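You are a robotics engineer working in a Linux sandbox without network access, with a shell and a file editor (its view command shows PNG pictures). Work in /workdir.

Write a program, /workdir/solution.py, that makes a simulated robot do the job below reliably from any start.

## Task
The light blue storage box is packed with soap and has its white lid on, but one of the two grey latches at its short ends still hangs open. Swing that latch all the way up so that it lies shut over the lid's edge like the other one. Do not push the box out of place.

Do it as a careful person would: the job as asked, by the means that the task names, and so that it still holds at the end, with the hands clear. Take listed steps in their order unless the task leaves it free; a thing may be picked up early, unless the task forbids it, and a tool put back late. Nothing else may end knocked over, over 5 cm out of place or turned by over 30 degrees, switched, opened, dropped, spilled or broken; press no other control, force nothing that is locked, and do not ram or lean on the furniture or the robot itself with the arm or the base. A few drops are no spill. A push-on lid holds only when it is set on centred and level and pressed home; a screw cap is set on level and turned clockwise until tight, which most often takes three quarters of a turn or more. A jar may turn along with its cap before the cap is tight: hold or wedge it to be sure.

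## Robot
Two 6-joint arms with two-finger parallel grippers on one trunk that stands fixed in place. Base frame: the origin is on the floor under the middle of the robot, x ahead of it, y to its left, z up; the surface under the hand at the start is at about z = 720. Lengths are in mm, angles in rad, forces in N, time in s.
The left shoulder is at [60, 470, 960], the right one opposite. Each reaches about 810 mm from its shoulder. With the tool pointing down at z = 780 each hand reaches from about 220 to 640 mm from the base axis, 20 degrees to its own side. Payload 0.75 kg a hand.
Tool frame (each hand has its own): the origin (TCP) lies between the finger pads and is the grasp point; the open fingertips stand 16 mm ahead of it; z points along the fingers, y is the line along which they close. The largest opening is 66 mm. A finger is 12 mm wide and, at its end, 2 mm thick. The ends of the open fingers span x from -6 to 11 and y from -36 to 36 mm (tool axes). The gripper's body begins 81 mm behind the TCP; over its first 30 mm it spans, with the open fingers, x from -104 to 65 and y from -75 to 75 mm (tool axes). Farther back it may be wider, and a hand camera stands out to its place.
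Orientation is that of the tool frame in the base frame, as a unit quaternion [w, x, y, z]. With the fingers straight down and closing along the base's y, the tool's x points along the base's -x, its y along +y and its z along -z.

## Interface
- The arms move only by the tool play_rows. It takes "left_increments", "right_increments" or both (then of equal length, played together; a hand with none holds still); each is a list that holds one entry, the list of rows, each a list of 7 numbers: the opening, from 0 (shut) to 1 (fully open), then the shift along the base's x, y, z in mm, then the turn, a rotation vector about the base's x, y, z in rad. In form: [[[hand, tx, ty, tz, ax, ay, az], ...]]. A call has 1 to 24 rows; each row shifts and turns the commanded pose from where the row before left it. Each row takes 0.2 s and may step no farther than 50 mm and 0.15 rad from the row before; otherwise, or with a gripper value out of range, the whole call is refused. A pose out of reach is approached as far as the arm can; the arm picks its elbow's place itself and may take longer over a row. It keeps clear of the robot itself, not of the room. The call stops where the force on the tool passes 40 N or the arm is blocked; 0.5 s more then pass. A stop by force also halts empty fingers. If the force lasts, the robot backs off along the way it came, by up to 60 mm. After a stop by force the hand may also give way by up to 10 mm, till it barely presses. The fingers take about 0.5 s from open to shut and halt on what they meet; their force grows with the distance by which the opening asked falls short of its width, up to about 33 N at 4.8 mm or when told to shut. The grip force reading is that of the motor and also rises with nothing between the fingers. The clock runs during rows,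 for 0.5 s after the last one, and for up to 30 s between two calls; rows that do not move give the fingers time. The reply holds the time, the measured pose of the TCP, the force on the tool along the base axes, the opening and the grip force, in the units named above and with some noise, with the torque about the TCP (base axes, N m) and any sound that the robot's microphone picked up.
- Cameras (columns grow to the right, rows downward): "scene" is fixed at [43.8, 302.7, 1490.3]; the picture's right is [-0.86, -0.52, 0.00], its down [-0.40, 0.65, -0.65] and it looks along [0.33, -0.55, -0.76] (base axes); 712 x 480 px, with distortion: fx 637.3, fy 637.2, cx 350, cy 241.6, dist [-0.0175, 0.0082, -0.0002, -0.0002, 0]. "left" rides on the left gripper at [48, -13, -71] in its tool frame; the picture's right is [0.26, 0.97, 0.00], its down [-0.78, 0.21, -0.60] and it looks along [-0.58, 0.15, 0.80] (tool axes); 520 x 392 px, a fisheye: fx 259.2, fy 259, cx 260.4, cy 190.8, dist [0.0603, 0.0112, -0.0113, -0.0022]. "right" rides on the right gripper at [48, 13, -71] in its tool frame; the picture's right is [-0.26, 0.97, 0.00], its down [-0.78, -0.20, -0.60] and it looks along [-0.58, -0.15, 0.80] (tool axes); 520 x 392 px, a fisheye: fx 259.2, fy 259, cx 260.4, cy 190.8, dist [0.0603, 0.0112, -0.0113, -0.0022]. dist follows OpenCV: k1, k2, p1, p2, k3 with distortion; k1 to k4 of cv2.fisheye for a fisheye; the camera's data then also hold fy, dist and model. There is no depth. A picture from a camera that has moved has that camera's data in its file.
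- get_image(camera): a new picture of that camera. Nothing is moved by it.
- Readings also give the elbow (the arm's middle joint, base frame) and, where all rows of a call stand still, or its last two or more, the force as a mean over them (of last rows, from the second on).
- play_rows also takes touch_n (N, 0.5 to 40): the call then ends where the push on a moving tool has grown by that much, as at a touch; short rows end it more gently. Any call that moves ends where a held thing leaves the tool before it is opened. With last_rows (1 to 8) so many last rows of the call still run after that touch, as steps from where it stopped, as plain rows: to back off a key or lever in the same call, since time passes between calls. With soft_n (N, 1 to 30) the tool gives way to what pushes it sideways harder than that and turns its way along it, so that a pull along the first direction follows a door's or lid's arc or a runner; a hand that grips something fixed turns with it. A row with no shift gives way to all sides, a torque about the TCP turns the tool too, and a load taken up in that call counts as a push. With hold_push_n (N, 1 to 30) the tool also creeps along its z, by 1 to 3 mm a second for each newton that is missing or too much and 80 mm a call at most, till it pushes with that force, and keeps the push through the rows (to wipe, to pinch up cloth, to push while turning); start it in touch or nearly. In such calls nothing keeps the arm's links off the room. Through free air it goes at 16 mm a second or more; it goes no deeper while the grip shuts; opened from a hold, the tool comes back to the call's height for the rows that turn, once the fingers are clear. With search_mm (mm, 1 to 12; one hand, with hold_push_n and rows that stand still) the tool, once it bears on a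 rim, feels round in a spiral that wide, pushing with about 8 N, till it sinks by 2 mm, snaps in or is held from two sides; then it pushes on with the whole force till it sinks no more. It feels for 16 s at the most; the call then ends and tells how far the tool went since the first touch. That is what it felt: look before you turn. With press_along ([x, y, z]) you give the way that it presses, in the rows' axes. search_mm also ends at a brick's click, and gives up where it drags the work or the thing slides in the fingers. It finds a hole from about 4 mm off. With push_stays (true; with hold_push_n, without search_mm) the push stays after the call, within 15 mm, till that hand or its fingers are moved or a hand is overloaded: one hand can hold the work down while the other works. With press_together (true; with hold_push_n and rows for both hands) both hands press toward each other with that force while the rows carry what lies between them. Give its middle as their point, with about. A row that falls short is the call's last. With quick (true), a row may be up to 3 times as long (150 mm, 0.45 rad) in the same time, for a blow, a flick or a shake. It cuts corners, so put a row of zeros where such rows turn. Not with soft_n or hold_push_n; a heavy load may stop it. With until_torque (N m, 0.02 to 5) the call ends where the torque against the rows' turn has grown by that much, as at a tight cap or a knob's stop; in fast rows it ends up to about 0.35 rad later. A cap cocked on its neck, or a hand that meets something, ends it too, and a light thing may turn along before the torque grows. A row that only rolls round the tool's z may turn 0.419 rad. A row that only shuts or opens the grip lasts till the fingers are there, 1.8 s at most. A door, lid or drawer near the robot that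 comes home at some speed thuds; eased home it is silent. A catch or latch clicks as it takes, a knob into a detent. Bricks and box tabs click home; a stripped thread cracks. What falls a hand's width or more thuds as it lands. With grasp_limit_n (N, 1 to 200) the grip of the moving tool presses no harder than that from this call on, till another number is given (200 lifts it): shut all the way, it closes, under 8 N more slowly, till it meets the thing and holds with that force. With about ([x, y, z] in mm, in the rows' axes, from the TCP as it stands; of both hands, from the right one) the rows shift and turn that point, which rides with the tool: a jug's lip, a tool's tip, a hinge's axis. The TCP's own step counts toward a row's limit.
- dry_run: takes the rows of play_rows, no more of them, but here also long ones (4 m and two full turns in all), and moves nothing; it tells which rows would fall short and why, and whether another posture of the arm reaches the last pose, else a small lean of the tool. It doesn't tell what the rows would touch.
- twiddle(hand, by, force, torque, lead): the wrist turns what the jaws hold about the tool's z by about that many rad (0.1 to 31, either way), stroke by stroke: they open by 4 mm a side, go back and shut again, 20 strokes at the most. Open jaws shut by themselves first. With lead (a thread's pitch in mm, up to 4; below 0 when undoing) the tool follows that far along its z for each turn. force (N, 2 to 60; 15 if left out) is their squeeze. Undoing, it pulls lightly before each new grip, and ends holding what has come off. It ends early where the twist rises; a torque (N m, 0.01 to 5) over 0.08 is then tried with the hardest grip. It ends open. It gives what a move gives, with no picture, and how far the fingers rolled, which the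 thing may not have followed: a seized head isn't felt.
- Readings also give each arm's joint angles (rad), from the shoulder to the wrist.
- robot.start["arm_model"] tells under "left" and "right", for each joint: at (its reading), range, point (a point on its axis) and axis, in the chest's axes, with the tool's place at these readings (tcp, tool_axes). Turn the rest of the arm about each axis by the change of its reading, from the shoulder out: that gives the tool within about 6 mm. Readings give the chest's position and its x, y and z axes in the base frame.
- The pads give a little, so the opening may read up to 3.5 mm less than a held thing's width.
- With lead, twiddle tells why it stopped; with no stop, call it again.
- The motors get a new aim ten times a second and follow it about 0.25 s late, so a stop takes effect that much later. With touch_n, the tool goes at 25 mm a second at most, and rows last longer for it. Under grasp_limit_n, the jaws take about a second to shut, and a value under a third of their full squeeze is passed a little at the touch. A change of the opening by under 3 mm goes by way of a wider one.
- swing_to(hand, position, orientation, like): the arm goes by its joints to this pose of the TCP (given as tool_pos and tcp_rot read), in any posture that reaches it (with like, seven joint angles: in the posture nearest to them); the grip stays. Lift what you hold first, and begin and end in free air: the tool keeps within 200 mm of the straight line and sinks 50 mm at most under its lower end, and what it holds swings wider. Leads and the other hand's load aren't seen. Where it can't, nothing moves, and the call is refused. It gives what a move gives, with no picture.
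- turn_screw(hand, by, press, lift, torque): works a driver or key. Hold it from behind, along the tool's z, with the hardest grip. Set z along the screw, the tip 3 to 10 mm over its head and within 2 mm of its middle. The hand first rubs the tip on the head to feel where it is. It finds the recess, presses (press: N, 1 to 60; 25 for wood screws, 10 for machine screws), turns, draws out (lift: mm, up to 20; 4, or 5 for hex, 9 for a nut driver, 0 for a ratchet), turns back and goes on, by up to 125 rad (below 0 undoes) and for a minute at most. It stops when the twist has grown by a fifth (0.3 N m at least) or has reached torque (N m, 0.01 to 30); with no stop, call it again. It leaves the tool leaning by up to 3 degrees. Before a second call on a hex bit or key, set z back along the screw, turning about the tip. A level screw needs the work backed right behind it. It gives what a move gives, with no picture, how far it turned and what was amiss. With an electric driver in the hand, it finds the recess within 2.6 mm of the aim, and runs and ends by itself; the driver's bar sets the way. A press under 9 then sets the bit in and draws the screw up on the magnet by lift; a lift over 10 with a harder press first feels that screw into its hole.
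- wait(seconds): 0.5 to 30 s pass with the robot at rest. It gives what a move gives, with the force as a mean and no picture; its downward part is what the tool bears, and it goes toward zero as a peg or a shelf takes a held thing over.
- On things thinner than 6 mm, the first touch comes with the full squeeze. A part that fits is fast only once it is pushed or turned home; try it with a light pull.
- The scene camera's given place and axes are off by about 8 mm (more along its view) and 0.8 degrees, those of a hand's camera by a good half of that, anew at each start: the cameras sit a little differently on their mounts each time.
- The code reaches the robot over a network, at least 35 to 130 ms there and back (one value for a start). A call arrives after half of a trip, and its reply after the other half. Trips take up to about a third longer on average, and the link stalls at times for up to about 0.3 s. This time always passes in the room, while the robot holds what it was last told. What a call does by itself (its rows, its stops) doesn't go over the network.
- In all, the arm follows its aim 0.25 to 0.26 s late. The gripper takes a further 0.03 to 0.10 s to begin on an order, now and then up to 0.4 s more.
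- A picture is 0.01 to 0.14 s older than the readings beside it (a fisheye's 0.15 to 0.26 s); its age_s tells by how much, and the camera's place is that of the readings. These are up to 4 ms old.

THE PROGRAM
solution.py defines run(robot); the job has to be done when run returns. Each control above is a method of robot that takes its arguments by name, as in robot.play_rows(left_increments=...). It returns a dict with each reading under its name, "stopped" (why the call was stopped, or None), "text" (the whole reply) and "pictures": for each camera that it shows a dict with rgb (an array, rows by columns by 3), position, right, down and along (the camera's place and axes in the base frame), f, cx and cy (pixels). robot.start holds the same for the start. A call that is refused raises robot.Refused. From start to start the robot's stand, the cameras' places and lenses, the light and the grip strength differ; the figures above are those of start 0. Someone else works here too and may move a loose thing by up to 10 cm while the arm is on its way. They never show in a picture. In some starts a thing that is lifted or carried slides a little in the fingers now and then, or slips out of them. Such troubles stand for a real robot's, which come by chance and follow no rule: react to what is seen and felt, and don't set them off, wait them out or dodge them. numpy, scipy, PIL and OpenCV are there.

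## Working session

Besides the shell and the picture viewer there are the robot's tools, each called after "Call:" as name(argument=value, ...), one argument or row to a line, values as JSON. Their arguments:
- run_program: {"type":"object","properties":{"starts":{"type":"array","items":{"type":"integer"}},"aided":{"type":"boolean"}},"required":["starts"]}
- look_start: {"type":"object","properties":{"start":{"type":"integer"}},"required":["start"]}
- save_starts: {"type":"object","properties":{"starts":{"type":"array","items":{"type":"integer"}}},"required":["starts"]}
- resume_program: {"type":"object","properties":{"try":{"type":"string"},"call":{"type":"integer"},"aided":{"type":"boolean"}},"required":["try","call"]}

Start 0 reads:
time_s: 0.0
left_tool_pos: [342.9, 88.0, 1010.5]
left_tcp_rot: [-0.004, 0.0, 1.0, 0.005]
left_contact_force: [-0.2, -0.1, 0.5]
left_ft_torque: [0.03, -0.02, -0.03]
left_width: 66.0
left_grasp_force: 0.0
left_joint angles: [0.934, 0.428, 0.0, 1.138, 0.002, 1.592, 0.932]
left_elbow: [166.2, 327.1, 1208.1]
right_tool_pos: [329.3, -130.4, 1056.1]
right_tcp_rot: [-0.005, -0.002, 1.0, -0.003]
right_contact_force: [-0.4, -0.2, 0.0]
right_ft_torque: [-0.02, -0.03, 0.07]
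right_width: 66.0
right_grasp_force: 0.0
right_joint angles: [0.899, 0.265, 0.0, 1.23, 0.002, 1.656, 0.895]
right_elbow: [144.9, -362.9, 1234.1]
chest position: [-0.0, -0.1, 960.1]
chest axes: [[1.0, 0.0004, 0.0], [-0.0004, 1.0, 0.0], [0.0, 0.0, 1.0]]
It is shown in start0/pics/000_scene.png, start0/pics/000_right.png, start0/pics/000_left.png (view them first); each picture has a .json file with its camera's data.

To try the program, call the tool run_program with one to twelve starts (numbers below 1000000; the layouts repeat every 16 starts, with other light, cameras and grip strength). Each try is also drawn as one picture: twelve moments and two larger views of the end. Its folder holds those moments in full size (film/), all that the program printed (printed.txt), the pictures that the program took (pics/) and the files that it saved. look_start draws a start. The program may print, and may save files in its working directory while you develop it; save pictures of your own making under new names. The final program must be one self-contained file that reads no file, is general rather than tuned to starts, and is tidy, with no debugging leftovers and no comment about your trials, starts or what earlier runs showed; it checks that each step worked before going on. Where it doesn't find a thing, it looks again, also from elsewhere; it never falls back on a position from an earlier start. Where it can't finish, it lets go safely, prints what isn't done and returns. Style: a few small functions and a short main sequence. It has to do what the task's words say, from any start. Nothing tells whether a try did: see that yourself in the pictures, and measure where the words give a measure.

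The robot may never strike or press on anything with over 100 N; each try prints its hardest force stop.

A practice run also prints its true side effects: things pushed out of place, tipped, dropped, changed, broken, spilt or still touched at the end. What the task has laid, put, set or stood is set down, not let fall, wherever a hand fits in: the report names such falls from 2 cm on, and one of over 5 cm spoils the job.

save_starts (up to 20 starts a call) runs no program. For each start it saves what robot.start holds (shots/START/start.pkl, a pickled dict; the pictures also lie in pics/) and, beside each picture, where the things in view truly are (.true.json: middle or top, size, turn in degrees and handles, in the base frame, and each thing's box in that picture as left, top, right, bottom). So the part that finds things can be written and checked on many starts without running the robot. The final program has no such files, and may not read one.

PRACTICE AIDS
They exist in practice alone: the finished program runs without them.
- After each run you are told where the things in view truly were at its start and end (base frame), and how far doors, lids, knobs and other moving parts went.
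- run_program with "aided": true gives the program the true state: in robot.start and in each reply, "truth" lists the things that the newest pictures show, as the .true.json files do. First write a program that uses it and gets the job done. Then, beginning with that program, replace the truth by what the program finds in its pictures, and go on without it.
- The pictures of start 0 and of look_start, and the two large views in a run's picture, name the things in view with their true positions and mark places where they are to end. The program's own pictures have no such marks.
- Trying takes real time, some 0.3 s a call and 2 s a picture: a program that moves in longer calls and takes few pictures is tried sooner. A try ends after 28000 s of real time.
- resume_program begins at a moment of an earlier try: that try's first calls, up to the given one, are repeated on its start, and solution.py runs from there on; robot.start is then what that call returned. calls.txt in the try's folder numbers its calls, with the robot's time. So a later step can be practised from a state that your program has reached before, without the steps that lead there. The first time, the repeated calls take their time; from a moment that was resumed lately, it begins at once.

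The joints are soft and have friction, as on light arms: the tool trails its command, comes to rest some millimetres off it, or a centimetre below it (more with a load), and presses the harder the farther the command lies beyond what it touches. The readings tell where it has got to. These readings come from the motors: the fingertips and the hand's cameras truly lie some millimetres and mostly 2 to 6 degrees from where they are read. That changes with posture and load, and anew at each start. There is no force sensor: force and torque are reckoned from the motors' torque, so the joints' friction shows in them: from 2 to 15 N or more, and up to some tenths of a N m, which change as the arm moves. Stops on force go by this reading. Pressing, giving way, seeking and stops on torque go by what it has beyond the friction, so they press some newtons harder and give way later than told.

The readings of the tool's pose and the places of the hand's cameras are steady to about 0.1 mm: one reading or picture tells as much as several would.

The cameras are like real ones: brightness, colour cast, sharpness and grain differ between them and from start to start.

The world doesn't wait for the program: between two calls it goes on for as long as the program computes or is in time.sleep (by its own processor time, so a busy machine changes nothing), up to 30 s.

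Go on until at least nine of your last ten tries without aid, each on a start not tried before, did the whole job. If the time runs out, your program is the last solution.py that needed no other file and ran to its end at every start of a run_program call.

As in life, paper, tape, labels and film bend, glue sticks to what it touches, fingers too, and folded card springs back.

```bash
cd /workdir; ls -laR . | head -50; cat start0/pics/*.json
```

```text
.:
total 16
drwxr-xr-x  4 agent agent 4096 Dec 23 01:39 .
drwxr-xr-x 22 root  root  4096 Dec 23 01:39 ..
drwxr-xr-x  2 agent agent 4096 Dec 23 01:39 pics
drwxr-xr-x  3 agent agent 4096 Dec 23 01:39 start0

./pics:
total 8
drwxr-xr-x 2 agent agent 4096 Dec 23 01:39 .
drwxr-xr-x 4 agent agent 4096 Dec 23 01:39 ..

./start0:
total 12
drwxr-xr-x 3 agent agent 4096 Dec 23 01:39 .
drwxr-xr-x 4 agent agent 4096 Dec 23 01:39 ..
drwxr-xr-x 2 agent agent 4096 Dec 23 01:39 pics

./start0/pics:
total 1064
drwxr-xr-x 2 agent agent   4096 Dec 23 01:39 .
drwxr-xr-x 3 agent agent   4096 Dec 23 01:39 ..
-rw-r--r-- 1 agent agent    271 Jan  1  1970 000_left.json
-rw-r--r-- 1 agent agent 328492 Jan  1  1970 000_left.png
-rw-r--r-- 1 agent agent    275 Jan  1  1970 000_right.json
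-rw-r--r-- 1 agent agent 324316 Jan  1  1970 000_right.png
-rw-r--r-- 1 agent agent    276 Jan  1  1970 000_scene.json
-rw-r--r-- 1 agent agent 405575 Jan  1  1970 000_scene.png
{"position": [295.9, 74.7, 1081.7], "right": [-0.2567, 0.9664, 0.0117], "down": [0.7811, 0.2003, 0.5914], "along": [0.5692, 0.161, -0.8063], "f": 259.2, "cx": 260.4, "cy": 190.8, "fy": 259.0, "dist": [0.0603, 0.0112, -0.0113, -0.0022], "model": "fisheye", "age_s": 0.177}{"position": [281.9, -117.8, 1127.1], "right": [0.2512, 0.9678, -0.0109], "down": [0.782, -0.1963, 0.5915], "along": [0.5703, -0.1571, -0.8062], "f": 259.2, "cx": 260.4, "cy": 190.8, "fy": 259.0, "dist": [0.0603, 0.0112, -0.0113, -0.0022], "model": "fisheye", "age_s": 0.225}{"position": [43.8, 302.7, 1490.3], "right": [-0.8556, -0.5177, 0.0], "down": [-0.3952, 0.6532, -0.6459], "along": [0.3344, -0.5526, -0.7634], "f": 637.3, "cx": 350.0, "cy": 241.6, "fy": 637.2, "dist": [-0.0175, 0.0082, -0.0002, -0.0002, 0], "model": "radial", "age_s": 0.024}
```

View /workdir/start0/pics/000_scene.png

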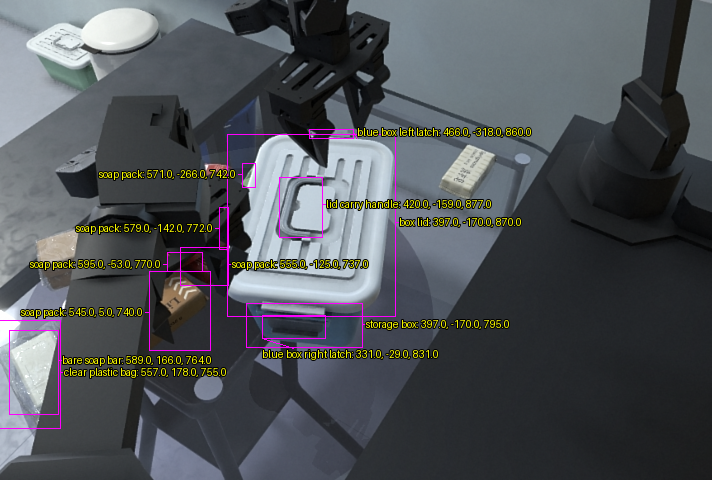

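View /workdir/start0/pics/000_right.png

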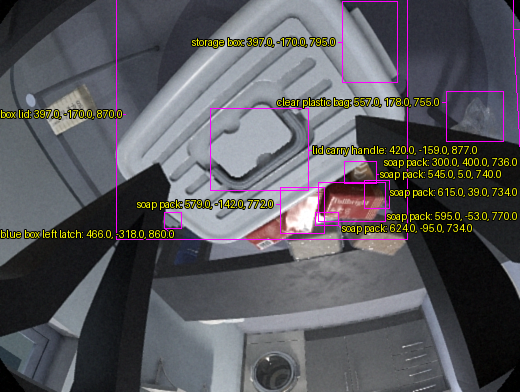

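View /workdir/start0/pics/000_left.png

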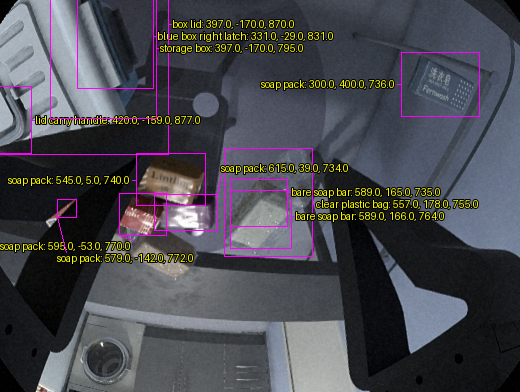

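Call:
save_starts(
  starts=[0,1,2,3,4,5,6,7,8,9,10,11,12,13,14,15],
)

```text
shots/0: start.pkl, pics/000_scene.true.json, pics/000_right.true.json, pics/000_left.true.json
shots/1: start.pkl, pics/000_scene.true.json, pics/000_right.true.json, pics/000_left.true.json
shots/2: start.pkl, pics/000_scene.true.json, pics/000_right.true.json, pics/000_left.true.json
shots/3: start.pkl, pics/000_scene.true.json, pics/000_right.true.json, pics/000_left.true.json
shots/4: start.pkl, pics/000_scene.true.json, pics/000_right.true.json, pics/000_left.true.json
shots/5: start.pkl, pics/000_scene.true.json, pics/000_right.true.json, pics/000_left.true.json
shots/6: start.pkl, pics/000_scene.true.json, pics/000_right.true.json, pics/000_left.true.json
shots/7: start.pkl, pics/000_scene.true.json, pics/000_right.true.json, pics/000_left.true.json
shots/8: start.pkl, pics/000_scene.true.json, pics/000_right.true.json, pics/000_left.true.json
shots/9: start.pkl, pics/000_scene.true.json, pics/000_right.true.json, pics/000_left.true.json
shots/10: start.pkl, pics/000_scene.true.json, pics/000_right.true.json, pics/000_left.true.json
shots/11: start.pkl, pics/000_scene.true.json, pics/000_right.true.json, pics/000_left.true.json
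shots/12: start.pkl, pics/000_scene.true.json, pics/000_right.true.json, pics/000_left.true.json
shots/13: start.pkl, pics/000_scene.true.json, pics/000_right.true.json, pics/000_left.true.json
shots/14: start.pkl, pics/000_scene.true.json, pics/000_right.true.json, pics/000_left.true.json
shots/15: start.pkl, pics/000_scene.true.json, pics/000_right.true.json, pics/000_left.true.json
```

```bash
cd /workdir; ls shots/0 shots/0/pics; cat shots/0/pics/000_scene.true.json; python3 -c "
import pickle
d=pickle.load(open('shots/0/start.pkl','rb'))
for k,v in d.items():
    if k!='pictures': print(k,':',v)
print({k:v for k,v in d['pictures']['scene'].items() if k!='rgb'})
"; nproc; python3 -c "import cv2,scipy,numpy;print(cv2.__version__,scipy.__version__,numpy.__version__)"; pip list 2>/dev/null
```

```text
shots/0:
pics
start.pkl

shots/0/pics:
000_left.json
000_left.png
000_left.true.json
000_right.json
000_right.png
000_right.true.json
000_scene.json
000_scene.png
000_scene.true.json
{"time_s": 0.0, "things": [{"name": "blue box right latch", "centre": [331.0, -29.0, 831.0], "handles": [[333.0, -32.0, 821.0]], "moves": "turns", "axis": [-0.91, -0.42, 0.0], "pivot": [330.0, -27.0, 846.0], "now": 168.0, "shut_open": [0.0, 168.0], "box": [262, 315, 325, 338]}, {"name": "box lid", "centre": [397.0, -170.0, 870.0], "size": [322.0, 200.0, 21.0], "yaw": 115.0, "tilt": 0, "foot_top_z": [859.0, 880.0], "box": [227, 134, 395, 316]}, {"name": "lid carry handle", "centre": [420.0, -159.0, 877.0], "handles": [[429.0, -155.0, 877.0]], "moves": "turns", "axis": [0.42, -0.91, 0.0], "pivot": [397.0, -170.0, 877.0], "now": -0.0, "shut_open": [0.0, 90.0], "box": [279, 177, 322, 237]}, {"name": "storage box", "centre": [397.0, -170.0, 795.0], "size": [322.0, 190.0, 150.0], "yaw": 115.0, "tilt":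 0, "foot_top_z": [720.0, 870.0], "box": [246, 303, 362, 347]}, {"name": "blue box left latch", "centre": [466.0, -318.0, 860.0], "handles": [[469.0, -323.0, 869.0]], "moves": "turns", "axis": [0.91, 0.42, 0.0], "pivot": [464.0, -313.0, 846.0], "now": 0.0, "shut_open": [0.0, 168.0], "box": [309, 129, 353, 138]}, {"name": "clear plastic bag", "centre": [557.0, 178.0, 755.0], "corners": [[461.0, 184.0, 751.0], [627.0, 112.0, 720.0], [653.0, 187.0, 720.0], [472.0, 222.0, 724.0]], "top_z": 793.0, "box": [-6, 320, 60, 428]}, {"name": "soap pack", "centre": [545.0, 5.0, 740.0], "size": [115.0, 58.0, 40.0], "yaw": 80.0, "tilt": 0, "foot_top_z": [720.0, 760.0], "box": [149, 271, 210, 350]}, {"name": "bare soap bar", "centre": [589.0, 166.0, 764.0], "size": [104.0, 58.0, 29.0], "yaw": 160.0, "tilt": 0, "foot_top_z": [749.0, 778.0], "box": [9, 330, 58, 414]}, {"name": "bare soap bar", "centre": [589.0, 165.0, 735.0], "size": [104.0, 58.0, 29.0], "yaw": 159.0, "tilt": 0, "foot_top_z": [720.0, 749.0]}, {"name": "soap pack", "centre": [595.0, -53.0, 770.0], "size": [115.0, 58.0, 35.0], "yaw": 68.0, "tilt": 7, "foot_top_z": [745.0, 795.0], "box": [167, 252, 202, 271]}, {"name": "soap pack", "centre": [579.0, -142.0, 772.0], "size": [115.0, 58.0, 35.0], "yaw": 160.0, "tilt": 180, "foot_top_z": [755.0, 790.0], "box": [219, 207, 228, 249]}, {"name": "soap pack", "centre": [615.0, 39.0, 734.0], "size": [109.0, 62.0, 29.0], "yaw": 96.0, "tilt": 0, "foot_top_z": [720.0, 749.0]}, {"name": "soap pack", "centre": [555.0, -125.0, 737.0], "size": [115.0, 58.0, 35.0], "yaw": 91.0, "tilt": 0, "foot_top_z": [720.0, 755.0], "box": [180, 247, 228, 285]}, {"name": "soap pack", "centre": [300.0, 400.0, 736.0], "size": [119.0, 56.0, 32.0], "yaw": 90.0, "tilt": 0, "foot_top_z": [720.0, 752.0]}, {"name":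 "soap pack", "centre": [571.0, -266.0, 742.0], "size": [123.0, 60.0, 44.0], "yaw": 103.0, "tilt": 0, "foot_top_z": [720.0, 764.0], "box": [242, 163, 255, 187]}, {"name": "soap pack", "centre": [624.0, -95.0, 734.0], "size": [109.0, 62.0, 29.0], "yaw": 94.0, "tilt": 0, "foot_top_z": [720.0, 749.0]}]}stopped : None
text : time_s: 0.0
left_tool_pos: [342.9, 88.0, 1010.5]
left_tcp_rot: [-0.004, 0.0, 1.0, 0.005]
left_contact_force: [-0.2, -0.1, 0.5]
left_ft_torque: [0.03, -0.02, -0.03]
left_width: 66.0
left_grasp_force: 0.0
left_joint angles: [0.934, 0.428, 0.0, 1.138, 0.002, 1.592, 0.932]
left_elbow: [166.2, 327.1, 1208.1]
right_tool_pos: [329.3, -130.4, 1056.1]
right_tcp_rot: [-0.005, -0.002, 1.0, -0.003]
right_contact_force: [-0.4, -0.2, 0.0]
right_ft_torque: [-0.02, -0.03, 0.07]
right_width: 66.0
right_grasp_force: 0.0
right_joint angles: [0.899, 0.265, 0.0, 1.23, 0.002, 1.656, 0.895]
right_elbow: [144.9, -362.9, 1234.1]
chest position: [-0.0, -0.1, 960.1]
chest axes: [[1.0, 0.0004, 0.0], [-0.0004, 1.0, 0.0], [0.0, 0.0, 1.0]]
time_s : 0.0
left_tool_pos : [342.9, 88.0, 1010.5]
left_tcp_rot : [-0.004, 0.0, 1.0, 0.005]
left_contact_force : [-0.2, -0.1, 0.5]
left_ft_torque : [0.03, -0.02, -0.03]
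left_width : 66.0
left_grasp_force : 0.0
left_joint angles : [0.934, 0.428, 0.0, 1.138, 0.002, 1.592, 0.932]
left_elbow : [166.2, 327.1, 1208.1]
right_tool_pos : [329.3, -130.4, 1056.1]
right_tcp_rot : [-0.005, -0.002, 1.0, -0.003]
right_contact_force : [-0.4, -0.2, 0.0]
right_ft_torque : [-0.02, -0.03, 0.07]
right_width : 66.0
right_grasp_force : 0.0
right_joint angles : [0.899, 0.265, 0.0, 1.23, 0.002, 1.656, 0.895]
right_elbow : [144.9, -362.9, 1234.1]
chest position : [-0.0, -0.1, 960.1]
chest axes : [[1.0, 0.0004, 0.0], [-0.0004, 1.0, 0.0], [0.0, 0.0, 1.0]]
arm_model : {'left': {'at': [0.93323, 0.42691, 0.0, 1.13761, 0.00087, 1.59174, 0.93235], 'range': [[-3.05433, 3.05433], [-1.81514, 1.22173], [0.0, 0.0], [0.03491, 3.10669], [-3.05433, 3.05433], [-1.8326, 2.19911], [-3.05433, 3.05433]], 'point': [[60.0, 470.0, -48.1], [60.0, 470.0, 0.0], [60.0, 470.0, 0.0], [166.2, 326.6, 248.4], [285.3, 165.9, 249.7], [344.8, 85.6, 250.3], [343.8, 86.7, 145.6]], 'axis': [[0.0, 0.0, -1.0], [0.8035, 0.5952, 0.0], [0.0, 0.0, 0.0], [0.8035, 0.5952, 0.0], [-0.5952, 0.8035, -0.0063], [0.8036, 0.5952, -0.0009], [0.0094, -0.0112, 0.9999]], 'slides': [False, False, False, False, False, False, False], 'tcp': [343.0, 87.8, 50.6], 'tool_axes': [[-1.0, 0.0, 0.0086], [0.0001, 0.9999, 0.0112], [-0.0086, 0.0112, -0.9999]]}, 'right': {'at': [0.89937, 0.26599, 0.0, 1.23081, 0.00244, 1.65632, 0.895], 'range': [[-3.05433, 3.05433], [-1.81514, 1.22173], [0.0, 0.0], [0.03491, 3.10669], [-3.05433, 3.05433], [-1.8326, 2.19911], [-3.05433, 3.05433]], 'point': [[60.0, -470.0, -48.0], [60.0, -470.0, 0.0], [60.0, -470.0, 0.0], [144.8, -363.3, 273.8], [268.9, -207.1, 288.6], [330.9, -129.0, 296.0], [330.0, -129.8, 191.2]], 'axis': [[0.0, 0.0, 1.0], [-0.783, 0.622, 0.0], [0.0, 0.0, 0.0], [-0.783, 0.622, 0.0],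 [0.6203, 0.7808, 0.0739], [-0.7831, 0.6219, 0.0024], [-0.0091, -0.0075, -0.9999]], 'slides': [False, False, False, False, False, False, False], 'tcp': [329.2, -130.5, 96.2], 'tool_axes': [[-1.0, -0.0039, 0.0083], [-0.0039, 1.0, -0.0075], [-0.0083, -0.0075, -0.9999]]}}
{'position': array([  43.8,  302.7, 1490.3]), 'right': array([-0.8556, -0.5177,  0.    ]), 'down': array([-0.3952,  0.6532, -0.6459]), 'along': array([ 0.3344, -0.5526, -0.7634]), 'f': 637.3, 'cx': 350.0, 'cy': 241.6, 'fy': 637.2, 'dist': array([-0.0175,  0.0082, -0.0002, -0.0002,  0.    ]), 'model': 'radial', 'age_s': 0.024}
2
4.12.0 1.16.1 2.3.5
```

```bash
cd /workdir; mkdir -p v; python3 -c "
import pickle,numpy as np,cv2
for cam in ['scene']:
  for g in range(4):
    ims=[]
    for s in range(4*g,4*g+4):
        d=pickle.load(open(f'shots/{s}/start.pkl','rb'))
        im=np.ascontiguousarray(d['pictures'][cam]['rgb'][:,:,::-1])
        cv2.putText(im,str(s),(10,30),0,1,(0,255,255),2)
        ims.append(im)
    cv2.imwrite(f'v/{cam}{g}.png',np.vstack([np.hstack(ims[:2]),np.hstack(ims[2:])]))
"
```

```text
(no output)
```

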